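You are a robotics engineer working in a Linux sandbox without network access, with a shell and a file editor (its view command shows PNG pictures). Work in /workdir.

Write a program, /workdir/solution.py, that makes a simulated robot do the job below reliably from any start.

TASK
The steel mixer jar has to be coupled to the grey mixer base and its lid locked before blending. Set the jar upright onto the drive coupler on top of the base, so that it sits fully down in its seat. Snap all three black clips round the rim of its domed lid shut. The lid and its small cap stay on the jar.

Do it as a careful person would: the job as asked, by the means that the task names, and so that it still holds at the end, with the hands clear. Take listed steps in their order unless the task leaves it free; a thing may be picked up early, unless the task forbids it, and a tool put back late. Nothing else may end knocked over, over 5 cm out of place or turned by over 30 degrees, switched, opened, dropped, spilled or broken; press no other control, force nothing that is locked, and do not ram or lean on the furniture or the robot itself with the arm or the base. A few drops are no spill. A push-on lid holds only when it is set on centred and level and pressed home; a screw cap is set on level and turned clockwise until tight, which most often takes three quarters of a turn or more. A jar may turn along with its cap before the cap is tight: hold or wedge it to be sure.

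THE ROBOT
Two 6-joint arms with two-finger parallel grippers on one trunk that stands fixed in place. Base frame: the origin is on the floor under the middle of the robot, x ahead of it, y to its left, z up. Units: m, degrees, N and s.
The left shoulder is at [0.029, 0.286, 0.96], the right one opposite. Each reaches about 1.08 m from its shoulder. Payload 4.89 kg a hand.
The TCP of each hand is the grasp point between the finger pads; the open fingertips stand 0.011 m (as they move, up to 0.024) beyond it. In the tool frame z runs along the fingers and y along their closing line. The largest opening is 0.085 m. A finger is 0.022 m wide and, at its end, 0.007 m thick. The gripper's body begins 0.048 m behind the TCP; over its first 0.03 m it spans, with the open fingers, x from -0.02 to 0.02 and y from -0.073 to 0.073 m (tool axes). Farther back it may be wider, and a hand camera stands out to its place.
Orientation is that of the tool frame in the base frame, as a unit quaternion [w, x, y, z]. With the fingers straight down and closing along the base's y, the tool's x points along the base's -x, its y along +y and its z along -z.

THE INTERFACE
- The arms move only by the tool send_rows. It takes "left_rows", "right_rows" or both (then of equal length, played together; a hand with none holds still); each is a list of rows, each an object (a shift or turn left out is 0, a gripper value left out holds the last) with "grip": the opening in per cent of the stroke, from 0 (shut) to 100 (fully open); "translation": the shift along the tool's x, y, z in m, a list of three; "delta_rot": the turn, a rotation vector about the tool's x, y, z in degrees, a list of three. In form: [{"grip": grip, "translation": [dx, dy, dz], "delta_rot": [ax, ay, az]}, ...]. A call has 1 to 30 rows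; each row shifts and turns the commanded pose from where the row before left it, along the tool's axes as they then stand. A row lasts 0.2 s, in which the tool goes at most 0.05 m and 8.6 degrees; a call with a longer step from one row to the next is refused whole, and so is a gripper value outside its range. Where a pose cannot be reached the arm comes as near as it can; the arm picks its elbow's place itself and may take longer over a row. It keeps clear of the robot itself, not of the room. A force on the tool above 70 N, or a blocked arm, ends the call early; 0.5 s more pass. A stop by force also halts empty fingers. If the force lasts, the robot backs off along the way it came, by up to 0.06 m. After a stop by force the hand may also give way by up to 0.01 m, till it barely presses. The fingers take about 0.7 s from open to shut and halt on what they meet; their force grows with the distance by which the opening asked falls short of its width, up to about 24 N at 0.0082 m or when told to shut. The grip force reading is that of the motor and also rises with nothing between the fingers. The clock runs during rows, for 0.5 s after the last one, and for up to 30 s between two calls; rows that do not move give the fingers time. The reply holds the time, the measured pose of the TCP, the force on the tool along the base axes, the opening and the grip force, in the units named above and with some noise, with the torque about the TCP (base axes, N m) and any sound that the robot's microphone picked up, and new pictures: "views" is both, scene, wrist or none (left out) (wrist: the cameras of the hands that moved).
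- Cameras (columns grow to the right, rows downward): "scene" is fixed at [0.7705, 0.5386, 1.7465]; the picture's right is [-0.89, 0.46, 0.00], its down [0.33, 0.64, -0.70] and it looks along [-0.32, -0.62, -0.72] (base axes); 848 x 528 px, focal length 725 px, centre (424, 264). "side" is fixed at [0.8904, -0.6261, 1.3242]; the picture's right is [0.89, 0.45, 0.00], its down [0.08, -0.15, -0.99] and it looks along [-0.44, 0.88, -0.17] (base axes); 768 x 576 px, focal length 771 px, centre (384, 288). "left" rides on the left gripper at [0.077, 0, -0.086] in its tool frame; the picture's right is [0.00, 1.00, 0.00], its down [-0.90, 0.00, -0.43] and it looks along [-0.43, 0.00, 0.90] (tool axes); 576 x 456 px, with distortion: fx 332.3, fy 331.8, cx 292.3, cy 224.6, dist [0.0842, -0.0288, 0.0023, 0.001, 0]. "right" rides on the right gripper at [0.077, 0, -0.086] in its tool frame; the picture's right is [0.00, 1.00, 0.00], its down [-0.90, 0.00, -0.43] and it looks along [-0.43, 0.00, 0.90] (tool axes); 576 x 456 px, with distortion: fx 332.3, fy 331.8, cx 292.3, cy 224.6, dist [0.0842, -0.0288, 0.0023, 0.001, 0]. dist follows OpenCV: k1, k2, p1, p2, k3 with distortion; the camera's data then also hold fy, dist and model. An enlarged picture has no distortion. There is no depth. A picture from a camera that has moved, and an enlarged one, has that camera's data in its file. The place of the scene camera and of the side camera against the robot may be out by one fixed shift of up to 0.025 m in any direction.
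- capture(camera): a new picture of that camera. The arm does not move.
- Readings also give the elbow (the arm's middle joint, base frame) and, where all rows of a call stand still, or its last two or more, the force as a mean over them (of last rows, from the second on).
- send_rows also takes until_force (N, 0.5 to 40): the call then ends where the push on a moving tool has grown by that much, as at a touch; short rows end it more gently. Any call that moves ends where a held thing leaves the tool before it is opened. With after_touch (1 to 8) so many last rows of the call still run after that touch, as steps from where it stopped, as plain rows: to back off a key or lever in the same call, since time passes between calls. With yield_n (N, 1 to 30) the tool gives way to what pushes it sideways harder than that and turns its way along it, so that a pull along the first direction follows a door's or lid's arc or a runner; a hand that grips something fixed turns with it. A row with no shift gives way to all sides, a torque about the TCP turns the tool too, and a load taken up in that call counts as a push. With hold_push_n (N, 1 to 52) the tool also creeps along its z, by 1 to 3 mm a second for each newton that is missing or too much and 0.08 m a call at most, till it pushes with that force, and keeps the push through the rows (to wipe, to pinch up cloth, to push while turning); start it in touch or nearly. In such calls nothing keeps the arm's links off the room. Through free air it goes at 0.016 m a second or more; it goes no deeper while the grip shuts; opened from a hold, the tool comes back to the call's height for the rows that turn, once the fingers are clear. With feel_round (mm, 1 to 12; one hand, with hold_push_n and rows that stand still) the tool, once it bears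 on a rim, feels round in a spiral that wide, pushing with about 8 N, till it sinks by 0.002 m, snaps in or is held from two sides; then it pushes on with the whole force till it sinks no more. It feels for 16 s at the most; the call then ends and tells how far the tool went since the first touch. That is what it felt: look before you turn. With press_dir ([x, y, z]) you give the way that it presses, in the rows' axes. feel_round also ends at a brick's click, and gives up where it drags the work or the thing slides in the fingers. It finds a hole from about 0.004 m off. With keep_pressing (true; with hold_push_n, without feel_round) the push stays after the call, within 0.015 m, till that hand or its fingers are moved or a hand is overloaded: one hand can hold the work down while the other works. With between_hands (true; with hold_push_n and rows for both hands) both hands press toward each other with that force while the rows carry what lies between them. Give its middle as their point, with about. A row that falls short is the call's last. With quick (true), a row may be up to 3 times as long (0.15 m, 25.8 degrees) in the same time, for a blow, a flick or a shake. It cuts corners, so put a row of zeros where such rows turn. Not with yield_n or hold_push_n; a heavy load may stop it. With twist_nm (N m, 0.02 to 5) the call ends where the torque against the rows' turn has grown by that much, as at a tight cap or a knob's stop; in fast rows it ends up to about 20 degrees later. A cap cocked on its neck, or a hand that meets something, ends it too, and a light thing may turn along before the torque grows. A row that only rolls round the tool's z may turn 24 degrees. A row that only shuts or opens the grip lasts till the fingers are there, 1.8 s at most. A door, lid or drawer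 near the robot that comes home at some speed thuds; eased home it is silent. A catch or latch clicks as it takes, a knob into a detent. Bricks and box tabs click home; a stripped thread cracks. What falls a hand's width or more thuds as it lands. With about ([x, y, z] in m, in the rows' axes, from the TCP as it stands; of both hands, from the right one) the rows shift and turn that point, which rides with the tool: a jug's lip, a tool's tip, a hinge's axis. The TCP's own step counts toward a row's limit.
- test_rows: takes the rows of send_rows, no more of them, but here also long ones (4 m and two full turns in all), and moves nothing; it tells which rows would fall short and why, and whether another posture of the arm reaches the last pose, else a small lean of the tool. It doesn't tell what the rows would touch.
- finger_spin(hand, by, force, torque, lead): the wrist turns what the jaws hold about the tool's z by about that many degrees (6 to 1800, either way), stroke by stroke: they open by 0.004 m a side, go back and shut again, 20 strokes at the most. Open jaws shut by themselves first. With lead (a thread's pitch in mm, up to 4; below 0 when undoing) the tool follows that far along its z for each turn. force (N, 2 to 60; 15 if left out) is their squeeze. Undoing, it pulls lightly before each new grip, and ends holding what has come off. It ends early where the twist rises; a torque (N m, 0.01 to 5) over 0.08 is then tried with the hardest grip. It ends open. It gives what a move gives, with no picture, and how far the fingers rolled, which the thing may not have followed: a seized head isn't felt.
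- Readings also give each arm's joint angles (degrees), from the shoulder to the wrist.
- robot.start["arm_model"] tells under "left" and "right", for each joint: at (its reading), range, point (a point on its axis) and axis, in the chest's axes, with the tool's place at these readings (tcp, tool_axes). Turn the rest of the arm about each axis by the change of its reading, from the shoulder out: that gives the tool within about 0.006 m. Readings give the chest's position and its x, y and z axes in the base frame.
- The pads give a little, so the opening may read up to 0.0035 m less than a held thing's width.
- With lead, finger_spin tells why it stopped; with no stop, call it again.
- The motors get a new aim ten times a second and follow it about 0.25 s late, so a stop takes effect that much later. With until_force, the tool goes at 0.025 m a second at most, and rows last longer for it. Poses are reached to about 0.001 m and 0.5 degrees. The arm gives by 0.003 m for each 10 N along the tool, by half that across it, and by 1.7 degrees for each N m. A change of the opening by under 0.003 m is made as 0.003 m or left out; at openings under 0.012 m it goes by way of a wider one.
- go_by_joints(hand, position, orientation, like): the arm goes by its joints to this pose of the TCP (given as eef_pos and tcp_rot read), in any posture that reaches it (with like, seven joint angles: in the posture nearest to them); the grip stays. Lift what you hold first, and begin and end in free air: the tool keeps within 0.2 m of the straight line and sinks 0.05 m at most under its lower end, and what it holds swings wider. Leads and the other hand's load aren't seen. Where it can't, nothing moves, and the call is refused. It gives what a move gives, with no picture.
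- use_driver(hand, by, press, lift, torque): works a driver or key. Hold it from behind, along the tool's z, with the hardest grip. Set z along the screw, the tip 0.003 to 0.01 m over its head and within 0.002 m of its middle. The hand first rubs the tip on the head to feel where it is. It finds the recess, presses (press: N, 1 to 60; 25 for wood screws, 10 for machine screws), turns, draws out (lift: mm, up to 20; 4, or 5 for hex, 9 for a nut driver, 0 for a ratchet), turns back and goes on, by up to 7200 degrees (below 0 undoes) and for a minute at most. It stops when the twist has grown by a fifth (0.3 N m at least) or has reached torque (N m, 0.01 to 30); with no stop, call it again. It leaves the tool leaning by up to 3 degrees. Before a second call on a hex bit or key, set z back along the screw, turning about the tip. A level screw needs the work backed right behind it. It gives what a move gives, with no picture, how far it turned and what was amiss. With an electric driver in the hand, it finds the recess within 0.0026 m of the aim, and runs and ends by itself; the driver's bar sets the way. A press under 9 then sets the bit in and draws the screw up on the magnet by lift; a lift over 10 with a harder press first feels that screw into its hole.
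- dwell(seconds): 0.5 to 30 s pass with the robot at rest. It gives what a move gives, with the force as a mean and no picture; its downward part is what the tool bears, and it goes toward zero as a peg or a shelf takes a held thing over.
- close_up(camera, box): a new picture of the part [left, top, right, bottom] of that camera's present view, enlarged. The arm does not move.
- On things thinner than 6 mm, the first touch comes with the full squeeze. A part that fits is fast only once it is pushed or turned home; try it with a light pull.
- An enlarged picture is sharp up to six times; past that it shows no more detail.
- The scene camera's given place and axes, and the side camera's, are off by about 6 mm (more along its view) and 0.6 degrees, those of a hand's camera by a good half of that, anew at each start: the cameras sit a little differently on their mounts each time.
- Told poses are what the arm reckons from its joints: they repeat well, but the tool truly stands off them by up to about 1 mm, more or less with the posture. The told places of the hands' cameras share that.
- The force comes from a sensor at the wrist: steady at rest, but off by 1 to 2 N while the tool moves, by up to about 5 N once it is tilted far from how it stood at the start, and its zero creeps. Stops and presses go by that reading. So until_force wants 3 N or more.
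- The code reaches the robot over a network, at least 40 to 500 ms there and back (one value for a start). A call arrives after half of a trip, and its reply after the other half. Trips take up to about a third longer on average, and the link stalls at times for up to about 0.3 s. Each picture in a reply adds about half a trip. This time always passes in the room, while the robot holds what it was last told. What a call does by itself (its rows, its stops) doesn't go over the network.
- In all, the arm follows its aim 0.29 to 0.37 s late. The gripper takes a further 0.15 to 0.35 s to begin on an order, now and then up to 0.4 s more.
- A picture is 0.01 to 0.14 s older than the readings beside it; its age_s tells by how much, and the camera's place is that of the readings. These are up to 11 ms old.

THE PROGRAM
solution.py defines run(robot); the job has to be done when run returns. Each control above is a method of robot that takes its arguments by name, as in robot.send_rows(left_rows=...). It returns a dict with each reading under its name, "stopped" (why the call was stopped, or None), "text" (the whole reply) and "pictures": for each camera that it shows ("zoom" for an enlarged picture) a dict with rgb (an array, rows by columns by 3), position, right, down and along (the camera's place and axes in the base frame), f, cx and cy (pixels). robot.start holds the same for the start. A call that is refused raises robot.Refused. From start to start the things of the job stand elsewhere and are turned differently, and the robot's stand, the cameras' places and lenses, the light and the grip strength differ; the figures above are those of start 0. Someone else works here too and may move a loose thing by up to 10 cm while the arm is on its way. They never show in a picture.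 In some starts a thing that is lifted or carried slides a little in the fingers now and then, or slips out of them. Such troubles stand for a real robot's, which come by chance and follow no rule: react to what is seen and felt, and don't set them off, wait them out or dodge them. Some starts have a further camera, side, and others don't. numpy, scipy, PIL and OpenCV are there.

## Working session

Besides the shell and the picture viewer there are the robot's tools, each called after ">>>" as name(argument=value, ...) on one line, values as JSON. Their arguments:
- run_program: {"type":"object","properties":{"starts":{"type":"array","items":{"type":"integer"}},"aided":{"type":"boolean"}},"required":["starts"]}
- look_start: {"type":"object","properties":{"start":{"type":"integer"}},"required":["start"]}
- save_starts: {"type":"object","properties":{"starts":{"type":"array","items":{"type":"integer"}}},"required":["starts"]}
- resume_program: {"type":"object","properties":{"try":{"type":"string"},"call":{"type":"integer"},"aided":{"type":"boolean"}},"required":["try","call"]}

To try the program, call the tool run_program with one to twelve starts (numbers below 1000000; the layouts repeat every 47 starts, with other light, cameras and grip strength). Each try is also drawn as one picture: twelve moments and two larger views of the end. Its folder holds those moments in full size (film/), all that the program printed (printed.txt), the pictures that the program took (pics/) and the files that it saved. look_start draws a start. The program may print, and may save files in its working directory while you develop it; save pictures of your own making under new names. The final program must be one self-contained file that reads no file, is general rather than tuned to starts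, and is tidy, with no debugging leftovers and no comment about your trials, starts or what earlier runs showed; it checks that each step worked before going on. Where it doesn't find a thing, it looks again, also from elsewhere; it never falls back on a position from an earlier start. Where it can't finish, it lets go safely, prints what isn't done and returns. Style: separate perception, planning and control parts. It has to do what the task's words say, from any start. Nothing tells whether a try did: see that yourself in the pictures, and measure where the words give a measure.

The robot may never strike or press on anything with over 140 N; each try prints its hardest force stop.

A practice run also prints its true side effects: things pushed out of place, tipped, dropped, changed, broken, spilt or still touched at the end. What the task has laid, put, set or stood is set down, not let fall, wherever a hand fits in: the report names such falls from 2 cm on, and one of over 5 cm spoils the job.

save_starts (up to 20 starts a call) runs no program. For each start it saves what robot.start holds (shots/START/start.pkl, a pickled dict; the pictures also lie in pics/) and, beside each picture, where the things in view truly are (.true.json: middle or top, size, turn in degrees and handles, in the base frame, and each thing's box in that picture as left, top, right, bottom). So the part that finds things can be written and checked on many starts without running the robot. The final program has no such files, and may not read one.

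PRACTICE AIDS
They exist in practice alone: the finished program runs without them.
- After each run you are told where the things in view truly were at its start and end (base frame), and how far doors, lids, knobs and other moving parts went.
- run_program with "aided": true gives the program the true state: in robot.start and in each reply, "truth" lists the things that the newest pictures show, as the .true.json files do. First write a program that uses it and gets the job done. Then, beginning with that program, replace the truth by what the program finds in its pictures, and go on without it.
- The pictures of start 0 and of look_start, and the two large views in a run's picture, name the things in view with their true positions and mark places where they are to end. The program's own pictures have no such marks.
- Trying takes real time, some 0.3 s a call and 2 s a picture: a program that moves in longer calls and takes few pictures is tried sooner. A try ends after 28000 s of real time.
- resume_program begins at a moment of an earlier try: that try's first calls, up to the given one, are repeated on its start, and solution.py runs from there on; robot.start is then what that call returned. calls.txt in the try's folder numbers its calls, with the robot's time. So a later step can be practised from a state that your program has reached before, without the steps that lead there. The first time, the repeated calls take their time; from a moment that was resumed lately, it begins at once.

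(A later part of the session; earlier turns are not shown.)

```bash
cd /workdir; ls; ls src dev runs; wc -l src/*; cat src/00_head.py src/10_geometry.py src/15_shapes.py
```

```text
dev
pics
runs
shots
solution.py
src
start0
dev:
a.png
arm_try.py
b.png
build.sh
jarviews.py
m_scene0.png
m_scene1.png
m_scene2.png
mc1.txt
mc2.txt
mk.sh
mont.py
plan_dbg.py
plan_dbg2.py
plan_mc.py
plan_test.py
recs.py
rect.py
spy.py
stub.py
summ.py
t1.py
t10.py
t11.py
t12.py
t13.py
t14.py
t15.py
t16.py
t17.py
t2.py
t3.py
t4.py
t5.py
t6.py
t7.py
t8.py
t9.py
x1.py
x2.py
x3.py
x4.py
x5.py
x6.py
x7.py
x8.py
xbase.py
xlib.py
yawrows.pkl

runs:
003_start0
004_start14
005_start14
006_start14
007_start3
008_start1
009_start1
010_start1
011_start1
012_start1
013_start1
014_start1
014_start2
014_start4
014_start6
015_start0
015_start3
015_start5
015_start7
015_start8
015_start9
016_start10
016_start11
016_start12
016_start13
017_start14
017_start15
017_start16
017_start17
017_start18
017_start19

src:
00_head.py
10_geometry.py
15_shapes.py
20_perception.py
30_planning.py
40_control.py
50_job.py
   25 src/00_head.py
   81 src/10_geometry.py
   38 src/15_shapes.py
  204 src/20_perception.py
  407 src/30_planning.py
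  170 src/40_control.py
  244 src/50_job.py
 1169 total
"""Couple the mixer jar to its base, then snap the three clips of its lid shut.

The jar is too heavy to hang level from a pinch on its handle, so both open
hands are forked under its rim and carry it between them. If the handle is in
the way of the forks, or would leave a clip out of reach, the jar is first
turned on the counter by its handle. The clips are swung shut with the closed
fingertips.

Parts: geometry helpers, shapes of the things, perception, planning, control
and the job that ties them together.
"""

from dataclasses import dataclass

import cv2
import numpy as np
from scipy.optimize import least_squares
from scipy.spatial.transform import Rotation

SIDES = ("left", "right")
OTHER = {"left": "right", "right": "left"}


class Unfinished(Exception):
    """The job cannot be carried on; the message says why."""

# ---------------------------------------------------------------------------
# Geometry helpers (metres and degrees; a pose is a 4 x 4 matrix in the base frame)
# ---------------------------------------------------------------------------

UP = np.array([0.0, 0.0, 1.0])


def sin(degrees):
    return np.sin(np.radians(degrees))


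def cos(degrees):
    return np.cos(np.radians(degrees))


def atan2(y, x):
    return np.degrees(np.arctan2(y, x))


def wrap(degrees):
    return (degrees + 180.0) % 360.0 - 180.0


def unit(vector):
    return vector / np.linalg.norm(vector, axis=-1, keepdims=True)


def radial(azimuth):
    """Level unit vector(s) toward the given azimuth(s)."""
    return np.stack([cos(azimuth), sin(azimuth), np.zeros_like(azimuth, dtype=float)], axis=-1)


def slanted(azimuth, lean):
    """Unit vector that leans from straight up toward an azimuth."""
    return sin(lean) * radial(azimuth) + cos(lean) * UP


def make_pose(x_axis, z_axis, position):
    pose = np.eye(4)
    pose[:3] = np.column_stack([x_axis, np.cross(z_axis, x_axis), z_axis, position])
    return pose


def shifted(pose, shift):
    moved = pose.copy()
    moved[:3, 3] += shift
    return moved


def backed(pose, distance):
    """The pose drawn back along the fingers."""
    return shifted(pose, -distance * pose[:3, 2])


def relative(first, second):
    """Shift and turn (rotation vector, degrees) from one pose to another, in the first one's axes."""
    step = np.linalg.inv(first) @ second
    return step[:3, 3], Rotation.from_matrix(step[:3, :3]).as_rotvec(degrees=True)


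def blend(first, second, share):
    shift, turn = relative(first, second)
    step = np.eye(4)
    step[:3, :3] = Rotation.from_rotvec(share * turn, degrees=True).as_matrix()
    step[:3, 3] = share * shift
    return first @ step


def steps_between(first, second, step, turn=8.0):
    shift, rotation = relative(first, second)
    return max(1, int(np.ceil(max(np.linalg.norm(shift) / step, np.linalg.norm(rotation) / turn))))


def thinned(poses, step=0.035):
    """The fewest of a path's close poses that stay a row apart, without the first."""
    kept = poses[:1]
    for pose, following in zip(poses[1:], poses[2:]):
        if steps_between(kept[-1], following, step) > 1:
            kept.append(pose)
    return kept[1:] + poses[-1:]


# ---------------------------------------------------------------------------
# Shapes of the things. Heights on the jar count from its foot, azimuths from its handle.
# ---------------------------------------------------------------------------

COUNTER_HEIGHT = 0.90       # only sets the plane in which the first, rough search looks
SEAT_HEIGHT = 0.18          # floor of the seat above the counter
SEAT_DEPTH = 0.016          # lip of the seat above its floor

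WALL_RADIUS = 0.070         # of the jar, just under its rim
RIM_RADIUS = 0.080
RIM_UNDERSIDE = 0.166
RIM_TOP = 0.176
HANDLE_GRASP = (0.101, 0.135)       # radius and height at which the handle is pinched
HANDLE_WIDTH = 0.023
CLIP_AZIMUTHS = np.array([34.5, 154.3, 276.5])
CLIPS = range(len(CLIP_AZIMUTHS))
CLIP_WIDTH = 0.016
CLIP_HINGE = (0.073, 0.186)         # radius and height

# Level circles at which the brightness changes: radius, height, and 1 where the outside is the lighter, else -1.
HOLE_EDGE = (0.0235, 0.0, 1)
LIP_EDGES = ((0.0583, SEAT_DEPTH, 1), (0.0605, SEAT_DEPTH, -1))
SEAT_EDGES = (HOLE_EDGE, *LIP_EDGES)
DOME_EDGE = (0.0676, 0.179, 1)
RIM_EDGES = ((0.0743, 0.177, -1), (0.0794, 0.1715, 1))
JAR_EDGES = (DOME_EDGE, *RIM_EDGES)


@dataclass(frozen=True)
class Jar:
    foot: np.ndarray                # middle of its underside
    yaw: float | None = None        # azimuth of its handle, once known

    def point(self, azimuth, radius, height):
        """The point at a base-frame azimuth and a radius from the jar's axis, and a height."""
        return self.foot + np.asarray(radius)[..., None] * radial(azimuth) + np.asarray(height)[..., None] * UP
```

```bash
cd /workdir; cat src/20_perception.py
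```

```text
# ---------------------------------------------------------------------------
# Perception
# ---------------------------------------------------------------------------

WORK_MIDDLE, WORK_HALF = (0.65, 0.0), 0.5       # the square that the wide search covers: all that is in reach
AZIMUTHS = np.arange(0.0, 360.0, 0.5)


def camera_pose(picture):
    return make_pose(np.array(picture["right"]), np.array(picture["along"]), np.array(picture["position"]))


class View:
    """A picture, and where points of the room lie in it."""

    def __init__(self, picture, pose):
        self.picture = picture
        self.pose = pose
        self.place = pose[:3, 3]
        self.grey = np.log(np.asarray(picture["rgb"], np.float32).mean(axis=2) + 12.0)

    def project(self, points):
        x, y, z = np.moveaxis((points - self.place) @ self.pose[:3, :3], -1, 0)
        x, y = x / np.maximum(z, 1e-3), y / np.maximum(z, 1e-3)
        k1, k2, p1, p2, k3 = self.picture.get("dist", np.zeros(5))
        square = np.minimum(x * x + y * y, 2.0)
        gain = 1 + k1 * square + k2 * square ** 2 + k3 * square ** 3
        x, y = (x * gain + 2 * p1 * x * y + p2 * (square + 2 * x * x),
                y * gain + 2 * p2 * x * y + p1 * (square + 2 * y * y))
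        return np.stack([self.picture["f"] * x + self.picture["cx"],
                         self.picture.get("fy", self.picture["f"]) * y + self.picture["cy"]], axis=-1)

    def sample(self, points):
        """Logarithm of the brightness at a grid of points; NaN outside the picture."""
        pixels = np.clip(self.project(points) - 0.5, -9.0, 9999.0).astype(np.float32)
        return cv2.remap(self.grey, pixels, None, cv2.INTER_LINEAR, borderValue=np.nan)

    def without(self, point, radius):
        """The same view with a ball round the point blanked out."""
        view = View(self.picture, self.pose)
        column, row = self.project(point)
        rows, columns = np.indices(self.grey.shape)
        size = self.picture["f"] * radius / np.linalg.norm(point - self.place)
        view.grey[np.hypot(columns - column, rows - row) < size] = np.nan
        return view


class Eyes:
    """Takes pictures, and allows for how a hand's camera has been found to sit on its mount."""

    def __init__(self, robot, hand_poses):
        self.robot = robot
        self.first = robot.start["pictures"]
        self.mounts = {side: np.linalg.inv(hand_poses[side]) @ camera_pose(self.first[side]) for side in SIDES}
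        self.errors = {camera: np.eye(4) for camera in self.first}

    def view(self, camera, picture):
        return View(picture, camera_pose(picture) @ self.errors[camera])

    def look(self, camera):
        return self.view(camera, self.robot.capture(camera=camera)["pictures"][camera])

    def zoom(self, side, hand_pose, target, radius):
        """An enlarged picture that covers so much around the target."""
        whole = View(self.first[side], hand_pose @ self.mounts[side])
        size = np.array(whole.grey.shape[::-1])
        half = whole.picture["f"] * radius / np.linalg.norm(target - whole.place) * size / size[1]
        half = np.minimum(half, size / 2)
        middle = np.clip(whole.project(target), half, size - half)
        box = [int(round(edge)) for edge in (*(middle - half), *(middle + half))]
        return self.view(side, self.robot.close_up(camera=side, box=box)["pictures"]["zoom"])


def match_edges(view, edges, middle, half, rises):
    """Where the circles fit best, within half of the middle and at one of the rises over it, and how well (to 1)."""
    cell = np.clip(np.linalg.norm(middle - view.place) / view.picture["f"], 0.001, 0.0018)
    rim = int(max(edges)[0] / cell) + 3
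    line = np.arange(-int(half / cell) - rim, int(half / cell) + rim + 1) * cell
    grid = middle + np.stack(np.meshgrid(line, line, [0.0]), axis=-1)[:, :, 0]
    x, y = np.meshgrid(*[np.arange(-rim, rim + 1) * cell] * 2)
    distance = np.hypot(x, y) + 1e-9
    best, match = middle, -1.0
    for rise in rises:
        votes = 0.0
        for radius, height, sign in edges:
            plan = cv2.GaussianBlur(view.sample(grid + (rise + height) * UP), (5, 5), 0.8)
            slopes = np.nan_to_num(np.gradient(plan)[::-1])
            slopes /= np.hypot(*slopes) + 0.03
            ring = np.maximum(1.0 - np.abs(distance - radius) / cell, 0.0)
            for slope, outward in zip(slopes, (x / distance, y / distance)):
                votes = votes + cv2.filter2D(slope, -1, sign * outward * ring / ring.sum())
        votes = votes[rim:-rim, rim:-rim] / len(edges)
        peak = np.unravel_index(np.argmax(votes), votes.shape)
        if votes[peak] > match:
            best, match = grid[rim:-rim, rim:-rim][peak] + rise * UP, votes[peak]
    return best, match


def trace_edge(view, middle, edge, window):
    """Points of an expected circle, their outward directions, and how far outward of them the edge is seen."""
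    radius, height, sign = edge
    outward, offsets = radial(AZIMUTHS[::4]), np.arange(-window - 0.001, window + 0.00101, 0.0001)
    points = middle + height * UP + radius * outward
    strip = cv2.GaussianBlur(view.sample(points[:, None] + offsets[:, None] * outward[:, None]), (13, 3), 2.5)
    slopes = sign * np.nan_to_num(np.gradient(strip, offsets, axis=1))[:, 9:-9]
    steepest = slopes.argmax(axis=1)
    found = (slopes.max(axis=1) > 40.0) & (steepest > 0) & (steepest < slopes.shape[1] - 1)
    return points[found], outward[found], offsets[9:-9][steepest[found]]


def fit_edges(view, edges, middle):
    """The circles' middle to a fraction of a pixel, and the share of their length that is seen there."""
    for window in (0.0015, 0.0012, 0.001, 0.0008):
        traces = [trace_edge(view, middle, edge, window) for edge in edges]
        points, outward, offsets = map(np.concatenate, zip(*traces))
        if len(offsets) < 30:
            return middle, 0.0
        rays = points - view.place
        effects = np.column_stack([outward[:, :2], -np.sum(outward * rays, axis=1) / rays[:, 2]])
        fit = least_squares(lambda shift: (effects @ shift - offsets) / window, np.zeros(3),
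                            loss="cauchy", f_scale=0.25)
        middle = middle + fit.x
    return middle, np.sum(np.abs(fit.fun) < 0.5) / (len(AZIMUTHS[::4]) * len(edges))


def spot(view, edges, level):
    """Roughly where on a level a wide view shows a thing with these circles, and how well they match."""
    middle, match = match_edges(view, edges, np.append(WORK_MIDDLE, level), WORK_HALF, np.linspace(-0.03, 0.03, 4))
    return np.append(middle[:2], level), match


def spot_seat(view):
    seat, match = spot(view, SEAT_EDGES, COUNTER_HEIGHT + SEAT_HEIGHT)
    return seat if match > 0.32 else None


def spot_jar(view, seat):
    """On the counter or on the base; the seat is blanked for the first, as its lip could pass for the gasket."""
    foot, match = max(spot(view.without(seat + SEAT_DEPTH * UP, 0.08), JAR_EDGES, seat[2] - SEAT_HEIGHT),
                      spot(view, JAR_EDGES, seat[2]), key=lambda spotted: spotted[1])
    return Jar(foot) if match > 0.26 else None


def measure_seat(view, guess):
    seat, match = match_edges(view, SEAT_EDGES, guess, 0.05, np.linspace(-0.04, 0.04, 21))
    seat, share = fit_edges(view, SEAT_EDGES, seat)
    return seat if match > 0.45 and share > 0.5 else None


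def calibrate(sightings):
    """The seat, and the camera's offset in its own axes, from pairs of a camera pose and where it saw the seat."""
    terms = [np.hstack([np.eye(3), -pose[:3, :3]]) for pose, _ in sightings] + [0.05 * np.eye(3, 6, 3)]
    values = [seen for _, seen in sightings] + [np.zeros(3)]
    solution = np.linalg.lstsq(np.vstack(terms), np.concatenate(values), rcond=None)[0]
    return solution[:3], shifted(np.eye(4), solution[3:])


def spokes(view, foot, radii, height, width):
    """All round the jar: the brightness of a spoke so wide, and by how much its flanks are lighter."""
    line = view.sample(Jar(foot).point(AZIMUTHS[:, None], np.linspace(*radii, 12), height)).mean(axis=1)
    line = np.nan_to_num(line, nan=view.grey.min())
    apart = np.abs(wrap(AZIMUTHS[:, None] - AZIMUTHS)) / atan2(width / 2, np.mean(radii))
    spoke, flanks = (band @ line / band.sum(axis=1) for band in (apart < 0.9, (apart > 1.2) & (apart < 2.2)))
    return spoke, flanks - spoke


def measure_yaw(view, foot, expected):
    """The clips give the yaw to a third of a turn; the dark handle, helped by what is expected, settles it."""
    _, contrast = spokes(view, foot, (0.072, 0.086), 0.18, CLIP_WIDTH)
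    clips = np.mean([np.interp(AZIMUTHS + clip, AZIMUTHS, contrast, period=360.0) for clip in CLIP_AZIMUTHS], axis=0)
    brightness, contrast = spokes(view, foot, (0.09, 0.106), 0.157, HANDLE_WIDTH)
    handle = contrast - brightness
    if expected is not None:
        handle += np.abs(wrap(AZIMUTHS - expected)) < 20.0
    options = [np.argmax(np.where(np.abs(wrap(AZIMUTHS - AZIMUTHS[clips.argmax()] - turn)) < 6.0, clips, -1.0))
               for turn in (0.0, 120.0, 240.0)]
    _, second, best = sorted(options, key=lambda option: handle[option])
    return AZIMUTHS[best] if clips[best] > 0.25 and handle[best] - handle[second] > 0.9 else None


def measure_jar(view, rough):
    """The upright jar in a view from above, near where it was thought to be; its yaw stays None if in doubt."""
    foot, match = match_edges(view, JAR_EDGES, rough.foot, 0.13, np.linspace(-0.01, 0.02, 7))
    foot, share = fit_edges(view, RIM_EDGES, foot)
    return Jar(foot, measure_yaw(view, foot, rough.yaw)) if match > 0.3 and share > 0.35 else None


def jar_in_place(view, jar):
    """Whether the part of the rim that an approaching hand sees is still where the jar was measured."""
    foot, match = match_edges(view, JAR_EDGES, jar.foot, 0.11, (-0.004, 0.0, 0.004))
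    return match > 0.12 and np.linalg.norm(foot[:2] - jar.foot[:2]) < 0.012


def open_clips(view, jar):
    """The clips that stand out from the rim."""
    _, contrast = spokes(view, jar.foot, (0.09, 0.096), 0.2, CLIP_WIDTH)
    return {clip for clip in CLIPS if np.interp(jar.yaw + CLIP_AZIMUTHS[clip], AZIMUTHS, contrast, period=360.0) > 0.45}


def is_seated(jar, seat):
    """On the coupler's teeth the jar stands 6 mm higher than in its seat, and on the lip higher still."""
    return abs(jar.foot[2] - seat[2]) < 0.003 and np.linalg.norm(jar.foot[:2] - seat[:2]) < 0.007
```

```bash
cd /workdir; cat src/30_planning.py
```

```text
# ---------------------------------------------------------------------------
# Planning
# ---------------------------------------------------------------------------

OPEN_WIDTH = 0.085
FINGER_HALF_WIDTH = 0.011
TIP_OPEN, TIP_SHUT = 0.011, 0.024   # how far the fingertips stand beyond the TCP

FORK_PITCH = 22.0           # the forks point this far below level, which keeps the wrists off their singularity
FORK_SPREAD = 170.0         # azimuth of the right fork, counted from the left one
FORK_HANDLE_GAP = 60.0      # least azimuth between a fork and the handle
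FORK_WALL = np.sqrt(WALL_RADIUS ** 2 - (OPEN_WIDTH / 2) ** 2)
FORK_RIM = np.sqrt(RIM_RADIUS ** 2 - (OPEN_WIDTH / 2) ** 2)
FORK_PLAY = 0.001           # from the fingertips to the wall while the jar hangs by its rim
FORK_DROP = 0.008           # the forks go in and out this far under the rim
FORK_CLEAR = 0.035          # from the wall to where the forks are clear of the rim
STAND_OFF = 0.15            # a hand waits this far back from a jar on the counter
STAND_OFF_ON_BASE = 0.01    # the arms do not reach much farther round the base
CARRY_HEIGHT = SEAT_DEPTH + 0.02    # of the jar's foot over the seat's floor
PINCH_OPENING = 0.055


class ArmModel:
    """Closed-form kinematics of one arm with its elbow up, and balls that cover its links."""

    LOW = np.array([-150.0, -85.0, 14.0, -60.0, 14.0, -168.0])
    HIGH = np.array([150.0, 105.0, 155.0, 215.0, 165.0, 168.0])

    def __init__(self, start, side):
        model = start["arm_model"][side]
        points, axes = np.array(model["point"]), np.array(model["axis"])
        self.mirror = np.array([1.0, np.sign(points[0, 1]), 1.0])
        self.base = points[0] + start["chest position"]
        self.upper = np.linalg.norm(np.cross(points[3] - points[0], axes[1]))
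        self.fore = np.linalg.norm(np.cross(points[4] - points[3], axes[1]))
        self.offset = abs((points[5] - points[0]) @ axes[1])
        self.wrist = abs((points[6] - points[5]) @ axes[5])
        self.hand = abs((model["tcp"] - points[5]) @ axes[6])

    def joints(self, pose):
        """Joint angles for a pose; one beyond reach gives a straight elbow, which is out of range."""
        x_axis, z_axis = pose[:3, 0] * self.mirror, pose[:3, 2] * self.mirror
        centre = (pose[:3, 3] - self.base) * self.mirror - self.hand * z_axis
        reach = np.sqrt(max(centre[:2] @ centre[:2] - self.offset ** 2, 1e-6))
        heading = atan2(centre[1], centre[0]) + atan2(self.offset, reach)
        ahead, inward = radial(heading), radial(heading - 90.0)
        pitch = atan2(-z_axis @ ahead, -z_axis[2])
        link = slanted(heading, pitch + 90.0)
        out, up = reach - self.wrist * cos(pitch), centre[2] + self.wrist * sin(pitch)
        bend = (out ** 2 + up ** 2 - self.upper ** 2 - self.fore ** 2) / (2 * self.upper * self.fore)
        elbow = np.degrees(np.arccos(np.clip(bend, -1, 1)))
        shoulder = atan2(out, up) - atan2(self.fore * sin(elbow), self.upper + self.fore * cos(elbow))
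        swing = np.degrees(np.arccos(np.clip(z_axis @ inward, -1, 1)))
        roll = atan2(np.cross(link, x_axis) @ z_axis, -link @ x_axis)
        return np.array([-heading, shoulder, elbow, shoulder + elbow - pitch, swing, roll])

    def margin(self, joints):
        """Degrees left to the nearest end of a joint's working range."""
        return min((joints - self.LOW).min(), (self.HIGH - joints).min())

    def forward(self, joints):
        """The TCP's pose, and the corners of the arm from its shoulder to the middle of its wrist."""
        heading, pitch = -joints[0], joints[1] + joints[2] - joints[3]
        inward, link = radial(heading - 90.0), slanted(heading, pitch + 90.0)
        aside = self.offset * inward
        elbow = self.upper * slanted(heading, joints[1])
        wrist = elbow + self.fore * slanted(heading, joints[1] + joints[2])
        corners = np.array([aside, elbow + aside, elbow, wrist, wrist + aside, wrist + aside + self.wrist * link])
        z_axis = cos(joints[4]) * inward - sin(joints[4]) * slanted(heading, pitch)
        x_axis = sin(joints[5]) * np.cross(z_axis, link) - cos(joints[5]) * link
        corners, x_axis, z_axis = self.base + corners * self.mirror, x_axis * self.mirror, z_axis * self.mirror
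        return make_pose(x_axis, z_axis, corners[-1] + self.hand * z_axis), corners

    def balls(self, joints, opening):
        """Balls (x, y, z, radius) over the upper arm and forearm, the wrist, the hand and the finger pads."""
        pose, corners = self.forward(joints)

        def chain(index, count, radius):
            return np.column_stack([np.linspace(corners[index], corners[index + 1], count), np.full(count, radius)])

        gap = opening / 2
        tip = TIP_SHUT - (TIP_SHUT - TIP_OPEN) * (opening / OPEN_WIDTH) ** 2
        hand = [[0, 0, -0.065, 0.028], [0, 0, -0.12, 0.046], [0, 0, -0.16, 0.042], [0, 0, -0.2, 0.046],
                [0, 0, -0.26, 0.055], [0.082, 0, -0.098, 0.027], [-0.042, 0, -0.1, 0.03]]
        pads = []
        for sign in (1, -1):
            hand += [[0, sign * (gap + 0.018), tip - 0.048, 0.018], [0, sign * 0.025, -0.08, 0.025],
                     [0, sign * (0.04 + 0.55 * gap), -0.043 - 0.3 * gap, 0.016],
                     [0, sign * (0.055 + 0.25 * gap), -0.063 - 0.4 * gap, 0.014]]
            pads += [[0, sign * (gap + 0.005), tip - depth, 0.014] for depth in (0.01, 0.028)]
        hand, pads = np.array(hand), np.array(pads)
        for part in (hand, pads):
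            part[:, :3] = part[:, :3] @ pose[:3, :3].T + pose[:3, 3]
        return {"arm": np.vstack([chain(0, 8, 0.062), chain(1, 2, 0.065), chain(2, 8, 0.048)]),
                "wrist": np.vstack([chain(3, 3, 0.055), chain(4, 2, 0.055)]), "hand": hand, "pads": pads}


def gap_between(balls, others):
    distance = np.linalg.norm(balls[:, None, :3] - others[None, :, :3], axis=-1)
    return (distance - balls[:, None, 3] - others[None, :, 3]).min()


def gap_to_posts(balls, posts):
    """Least distance from balls to upright posts (x, y, height of the top, radius)."""
    posts = np.array(posts)
    aside = np.linalg.norm(balls[:, None, :2] - posts[None, :, :2], axis=-1) - posts[None, :, 3]
    above = balls[:, None, 2] - posts[None, :, 2]
    distance = np.hypot(np.maximum(aside, 0), np.maximum(above, 0)) + np.minimum(np.maximum(aside, above), 0)
    return (distance - balls[:, None, 3]).min()


def jar_posts(jar, handle=True, clips=CLIPS):
    """Posts that cover the jar; with its yaw unknown they cover the handle and clips all round."""
    posts = [[*(jar.foot + height * UP), radius]
             for radius, height in ((0.081, 0.18), (0.068, 0.208), (0.056, 0.228), (0.042, 0.242), (0.028, 0.28))]
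    if jar.yaw is None:
        return posts + [[*(jar.foot + 0.205 * UP), 0.115]]
    posts += [[*jar.point(jar.yaw + CLIP_AZIMUTHS[i], 0.088, 0.203), 0.014] for i in clips]
    return posts + ([[*jar.point(jar.yaw, 0.098, 0.163), 0.017]] if handle else [])


def base_posts(seat):
    return [[*(seat + height * UP), radius] for radius, height in ((0.075, SEAT_DEPTH), (0.09, -0.03), (0.115, -0.08))]


def fork_poses(foot, azimuth, gap=FORK_PLAY, drop=0.0):
    """Both open hands with their upper edges under the rim of a jar that stands or hangs at foot."""
    height = RIM_UNDERSIDE - (FORK_RIM - FORK_WALL - FORK_PLAY) * np.tan(np.radians(FORK_PITCH)) - drop
    poses = {}
    for side, angle in zip(SIDES, (azimuth, azimuth + FORK_SPREAD)):
        x_axis, z_axis = slanted(angle, -FORK_PITCH), -slanted(angle, 90.0 - FORK_PITCH)
        corner = foot + (FORK_WALL + gap) * radial(angle) + height * UP
        poses[side] = make_pose(x_axis, z_axis, corner - FINGER_HALF_WIDTH * x_axis - TIP_OPEN * z_axis)
    return poses


def fork_stand_off(foot, azimuth, distance):
    return {side: backed(pose, distance) for side, pose in fork_poses(foot, azimuth, FORK_CLEAR, FORK_DROP).items()}


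def fork_way(feet, azimuths, gap):
    """Stages in which the forks move the jar's foot from one place to another and turn between two azimuths."""
    count = int(max(np.linalg.norm(feet[1] - feet[0]) / 0.02, abs(azimuths[1] - azimuths[0]) / 2.0)) + 2
    return [fork_poses(foot, azimuth, gap)
            for foot, azimuth in zip(np.linspace(*feet, count)[1:], np.linspace(*azimuths, count)[1:])]


def pinch_pose(jar, lean, camera_sign):
    """The hand on the handle, leaning out from the jar."""
    return make_pose(camera_sign * slanted(jar.yaw, lean + 90.0), -slanted(jar.yaw, lean),
                     jar.point(jar.yaw, *HANDLE_GRASP))


def clip_stroke(jar, azimuth, aside, lean, camera_sign, depth=0.0):
    """Poses in which the edge of the shut fingertips rides a clip's back from open to shut, and leaves it."""
    push = -slanted(azimuth, 75.0)
    z_axis = -slanted(azimuth + aside, lean)
    leading = unit(push - (push @ z_axis) * z_axis)
    arc = [0.022 * np.array([cos(angle), sin(angle)]) for angle in np.arange(45.0, -46.0, -15.0)]
    track = [(0.045, 0.055), (0.018, 0.026), *arc, (0.0125 - depth, -0.018), (0.03, -0.012), (0.055, 0.015)]
    return [make_pose(camera_sign * leading, z_axis,
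                      jar.point(azimuth, CLIP_HINGE[0] + out, CLIP_HINGE[1] + up)
                      - FINGER_HALF_WIDTH * leading - TIP_SHUT * z_axis) for out, up in track]


@dataclass(frozen=True)
class Carry:
    """Azimuths of the left fork where the jar is taken up and where it is set down."""
    take: float
    put: float
    stand_off: float


@dataclass(frozen=True)
class Swing:
    """The arm and poses that turn the standing jar by its handle, and where that leaves the jar."""
    side: str
    poses: list
    result: Jar


class SeatSearch:
    """Belief about the shift that lets the hanging jar's foot slip into the seat."""

    def __init__(self):
        axis = np.linspace(-0.012, 0.012, 49)
        self.shifts = np.stack(np.meshgrid(axis, axis, [0.0]), axis=-1)[:, :, 0]
        self.belief = (1.0 + (np.linalg.norm(self.shifts, axis=-1) / 0.003) ** 2) ** -2

    def best(self):
        return self.shifts.reshape(-1, 3)[np.argmax(cv2.GaussianBlur(self.belief, (0, 0), 2.0))]

    def missed(self, contact):
        """At the best shift the foot stood on the lip, which bore it on the side that contact points to."""
        away = self.shifts - self.best()
        distance = np.linalg.norm(away, axis=-1)
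        toward_contact = away @ unit(contact) / np.maximum(distance, 1e-6)
        self.belief *= (1.05 - np.exp(-(distance / 0.001) ** 2)) * (0.05 + np.exp(-2.5 * (1.0 + toward_contact)))
        self.belief = cv2.GaussianBlur(self.belief / self.belief.max(), (0, 0), 1.0)


class Planner:
    """Finds reachable, clear poses and paths from what is known of the jar and the seat."""

    MAST = [[-0.08, 0.0, 1.7, 0.05]]
    HEAD = np.array([[-0.02, 0.0, 1.57, 0.11]])

    def __init__(self, start, mounts):
        self.arms = {side: ArmModel(start, side) for side in SIDES}
        self.mounts = mounts
        self.parked = {side: self.covering(side, self.park(side), OPEN_WIDTH) for side in SIDES}
        self.jar = None
        self.seat = None
        self.workable = None

    def set_seat(self, seat):
        """Take in the seat's place, and work out the jar's yaws (every 5 degrees) that leave all clips in reach."""
        self.seat = seat
        seated = Jar(seat, 0.0)
        posts = jar_posts(seated, handle=False, clips=())
        reached = np.array([self.press(seated, azimuth, posts) is not None for azimuth in np.arange(0.0, 360.0, 5.0)])
        reached = reached & np.roll(reached, 1) & np.roll(reached, -1)
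        self.workable = np.all([np.roll(reached, -round(clip / 5.0)) for clip in CLIP_AZIMUTHS], axis=0)

    def park(self, side):
        base = self.arms[side].base
        return make_pose(-radial(0.0), -UP, base + [0.28, 0.12 * np.sign(base[1]), 0.46])

    def covering(self, side, pose, opening):
        arm = self.arms[side]
        return np.vstack(list(arm.balls(arm.joints(pose), opening).values()))

    def posts(self):
        return (jar_posts(self.jar) if self.jar else []) + (base_posts(self.seat) if self.seat is not None else [])

    def gaps(self, side, joints, opening, posts, others, pads=True):
        """Least distances from the arm to the posts, to the rest of the robot and from its hand to its own links."""
        parts = self.arms[side].balls(joints, opening)
        balls = np.vstack([part for name, part in parts.items() if pads or name != "pads"])
        return np.array([gap_to_posts(balls, posts) if posts else 1.0,
                         min(gap_to_posts(balls, self.MAST), gap_between(balls, np.vstack([self.HEAD, others]))),
                         min(gap_between(parts["hand"], parts["arm"]), gap_between(parts["wrist"], parts["arm"][:7]))])

    def feasible(self, side, poses, opening, posts, room, pads=True):
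        """Whether the arm can pass through the poses, the other one parked, with so much room to the posts."""
        arm = self.arms[side]
        path = []
        for pose in poses:
            path.append(arm.joints(pose))
            if arm.margin(path[-1]) < 0 or len(path) > 1 and abs(path[-1][5] - path[-2][5]) > 180:
                return False
        return all(np.all(self.gaps(side, joints, opening, posts, self.parked[OTHER[side]], pads) > (room, 0.04, 0.015))
                   for joints in path)

    def transit(self, side, poses, openings, goal):
        """Poses of a free move to the goal, even in the joints, by way of other places where need be."""
        arm, posts = self.arms[side], self.posts()
        others = self.covering(OTHER[side], poses[OTHER[side]], openings[OTHER[side]])
        first, last, park = arm.joints(poses[side]), arm.joints(goal), arm.joints(self.park(side))
        floor = min(COUNTER_HEIGHT + 0.35, poses[side][2, 3], goal[2, 3]) - 0.01

        def gaps(joints):
            return self.gaps(side, joints, openings[side], posts, others)

        def ways_out(pose, joints):
            options = [arm.joints(shifted(backed(pose, back), rise * UP))
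                       for back, rise in ((0.0, 0.12), (0.05, 0.05), (0.05, 0.18), (0.15, 0.1), (-0.05, 0.22))]
            options += [joints + share * np.append(park[:5] - joints[:5], 0.0) for share in (0.3, 0.6, 1.0)]
            return [[]] + [[option] for option in options if arm.margin(option) > 0]

        def sampled(corners):
            legs = [np.linspace(a, b, int(np.abs(b - a).max() / 2.0) + 2)[1:] for a, b in zip(corners, corners[1:])]
            return np.vstack(legs)

        routes = [[first, *out, *back, last] for out in ways_out(poses[side], first) for back in ways_out(goal, last)]
        routes.sort(key=lambda route: np.linalg.norm(np.diff(route, axis=0), axis=1).sum())
        at_ends = np.minimum(gaps(first), gaps(last)) - 0.005
        for wanted in ((0.1, 0.04, 0.02), (0.03, 0.025, 0.01)):
            least = np.minimum(wanted, at_ends)
            for path in map(sampled, routes):
                if all(arm.forward(joints)[0][2, 3] > floor and np.all(gaps(joints) > least)
                       for joints in (*path[::8], *path)):
                    return thinned([poses[side], *(arm.forward(joints)[0] for joints in path[:-1]), goal])
        return None

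    def from_park(self, side, goal, opening):
        """Whether there is a free way to the goal while both arms are parked."""
        poses = {each: self.park(each) for each in SIDES}
        return self.transit(side, poses, {side: opening, OTHER[side]: OPEN_WIDTH}, goal) is not None

    def viewpoint(self, side, target, distance, tilt=0.0, aside=0.0, roll=0.0):
        """A hand pose whose camera looks down on the target, tilted from the arm's own direction plus aside.

        The view is bent toward the arm as far as reach demands, and the wrist is turned as near to roll as it goes.
        """
        arm, posts = self.arms[side], self.posts()
        toward = arm.base - target
        home = atan2(toward[1], toward[0])
        for share in np.linspace(0.0, 1.0, 9):
            away = unit((1 - share) * slanted(home + aside, tilt) + share * slanted(home, 50.0))
            options = []
            for spin in np.arange(0.0, 360.0, 15.0):
                right = unit(np.cross(radial(spin), away))
                along = -cos(5.0) * away + sin(5.0) * np.cross(-away, right)
                pose = make_pose(right, along, target + distance * away) @ np.linalg.inv(self.mounts[side])
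                joints = arm.joints(pose)
                if arm.margin(joints) > 3 and abs(joints[4] - 90) < 60:
                    options.append((abs(joints[5] - roll), spin, pose))
            for _, _, pose in sorted(options):
                if self.feasible(side, [pose], OPEN_WIDTH, posts, 0.03):
                    return pose
        return None

    def press(self, jar, azimuth, posts, depth=0.0):
        """The arm and stroke for the clip at this azimuth, as nearly head-on as an arm can reach."""
        options = [(abs(aside) + abs(lean - 50.0), aside, lean)
                   for aside in np.arange(-75.0, 76.0, 15.0) for lean in (40.0, 50.0, 60.0, 70.0)]
        for _, aside, lean in sorted(options):
            found = []
            for side, arm in self.arms.items():
                for camera_sign in (-1, 1):
                    stroke = clip_stroke(jar, azimuth, aside, lean, camera_sign, depth)
                    corners = [stroke[i] for i in (0, 1, 5, -3, -1)]
                    if self.feasible(side, corners, 0.0, posts, 0.006, pads=False):
                        found.append((min(arm.margin(arm.joints(pose)) for pose in corners), side, camera_sign, stroke))
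            if found:
                _, side, _, stroke = max(found)
                return side, stroke
        return None

    def press_clip(self, jar, clip, depth=0.0):
        others = [index for index in CLIPS if index != clip]
        return self.press(jar, jar.yaw + CLIP_AZIMUTHS[clip], jar_posts(jar, clips=others), depth)

    def fork_azimuths(self, foot, rise, stand_off=None):
        """Azimuths at which both forks can lift a jar at foot and, given a stand-off, get in and out."""
        posts, found = base_posts(self.seat), []
        for azimuth in np.arange(55.0, 131.0, 2.5):
            stages = [fork_stand_off(foot, azimuth, share * stand_off) for share in (1.0, 0.65, 0.3) if stand_off]
            stages += [fork_poses(foot, azimuth, 0.0, FORK_DROP), fork_poses(foot + rise * UP, azimuth)]
            if all(self.feasible(side, [stage[side] for stage in stages], OPEN_WIDTH, posts, 0.015) for side in SIDES):
                found.append(azimuth)
        return np.array(found)

    def on_counter(self, foot):
        return foot[2] < self.seat[2] - SEAT_HEIGHT / 2

    def carries(self, foot):
        """For a jar at foot, a function that gives the best carry at a yaw, or None where the handle is amiss."""
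        stand_off = STAND_OFF if self.on_counter(foot) else STAND_OFF_ON_BASE
        takes = self.fork_azimuths(foot, self.seat[2] + CARRY_HEIGHT - foot[2], stand_off)
        puts = self.fork_azimuths(self.seat, CARRY_HEIGHT, STAND_OFF_ON_BASE)
        options = sorted((abs(take - put) + abs(take - takes.mean()) + 2 * abs(put - puts.mean()), take, put)
                         for take in takes for put in puts if abs(take - put) <= 25.0)

        def best(yaw):
            for _, take, put in options:
                handle = yaw - take
                if (min(abs(wrap(handle)), abs(wrap(handle - FORK_SPREAD))) >= FORK_HANDLE_GAP
                        and self.workable[round((put + handle) / 5.0) % len(self.workable)]):
                    return Carry(take, put, stand_off)
            return None

        return best

    def swing(self, jar):
        """The least turn by the handle, if need be with a pull clear of the base, after which a carry can follow."""
        clear = unit(np.append(self.seat[:2] - [0.3, 0.1] - jar.foot[:2], 0.0))
        for pull in (0.0, 0.04, 0.08) if self.on_counter(jar.foot) else (0.0,):
            carry_at = self.carries(jar.foot + pull * clear)
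            for spare in (15.0, 8.0):
                turns = [turn for turn in sorted(np.arange(-180.0, 180.0, 5.0), key=abs)
                         if all(carry_at(jar.yaw + turn + error) for error in (-spare, 0.0, spare))]
                nearest = [turn for turn in turns if not turn or turn - 5.0 * np.sign(turn) not in turns]
                for share in (1.0, 0.6, 0.3):
                    for turn in nearest:
                        swing = self.pinch(jar, share * turn, share * pull * clear)
                        if swing:
                            return swing
        return None

    def pinch(self, jar, turn, shift):
        """The swing by so much, if one grasp on the handle can make it."""
        count = int(max(abs(turn) / 3.0, np.linalg.norm(shift) / 0.005)) + 2
        stations = [Jar(jar.foot + share * shift, jar.yaw + share * turn) for share in np.linspace(0.0, 1.0, count)]
        body = jar_posts(jar, handle=False)
        for lean in (25.0, 35.0, 15.0, 50.0):
            found = []
            for side, arm in self.arms.items():
                for camera_sign in (1, -1):
                    poses = [pinch_pose(station, lean, camera_sign) for station in stations]
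                    path = [backed(poses[0], STAND_OFF), *poses[::3], poses[-1], backed(poses[-1], STAND_OFF)]
                    if (self.feasible(side, path, PINCH_OPENING, base_posts(self.seat), 0.015)
                            and self.feasible(side, poses[:1], PINCH_OPENING, body, 0.002, pads=False)):
                        found.append((min(arm.margin(arm.joints(pose)) for pose in path), side, camera_sign, poses))
            for _, side, _, poses in sorted(found, reverse=True):
                if all(self.from_park(side, backed(pose, STAND_OFF), PINCH_OPENING) for pose in (poses[0], poses[-1])):
                    return Swing(side, poses, stations[-1])
        return None

    def twist_range(self, put):
        """The two azimuths, either side of put, between which the forks can turn the jar in its seat."""
        azimuths = self.fork_azimuths(self.seat, SEAT_DEPTH)
        near = azimuths[np.abs(azimuths - put) <= 12.5]
        return near.min(initial=put), near.max(initial=put)
```

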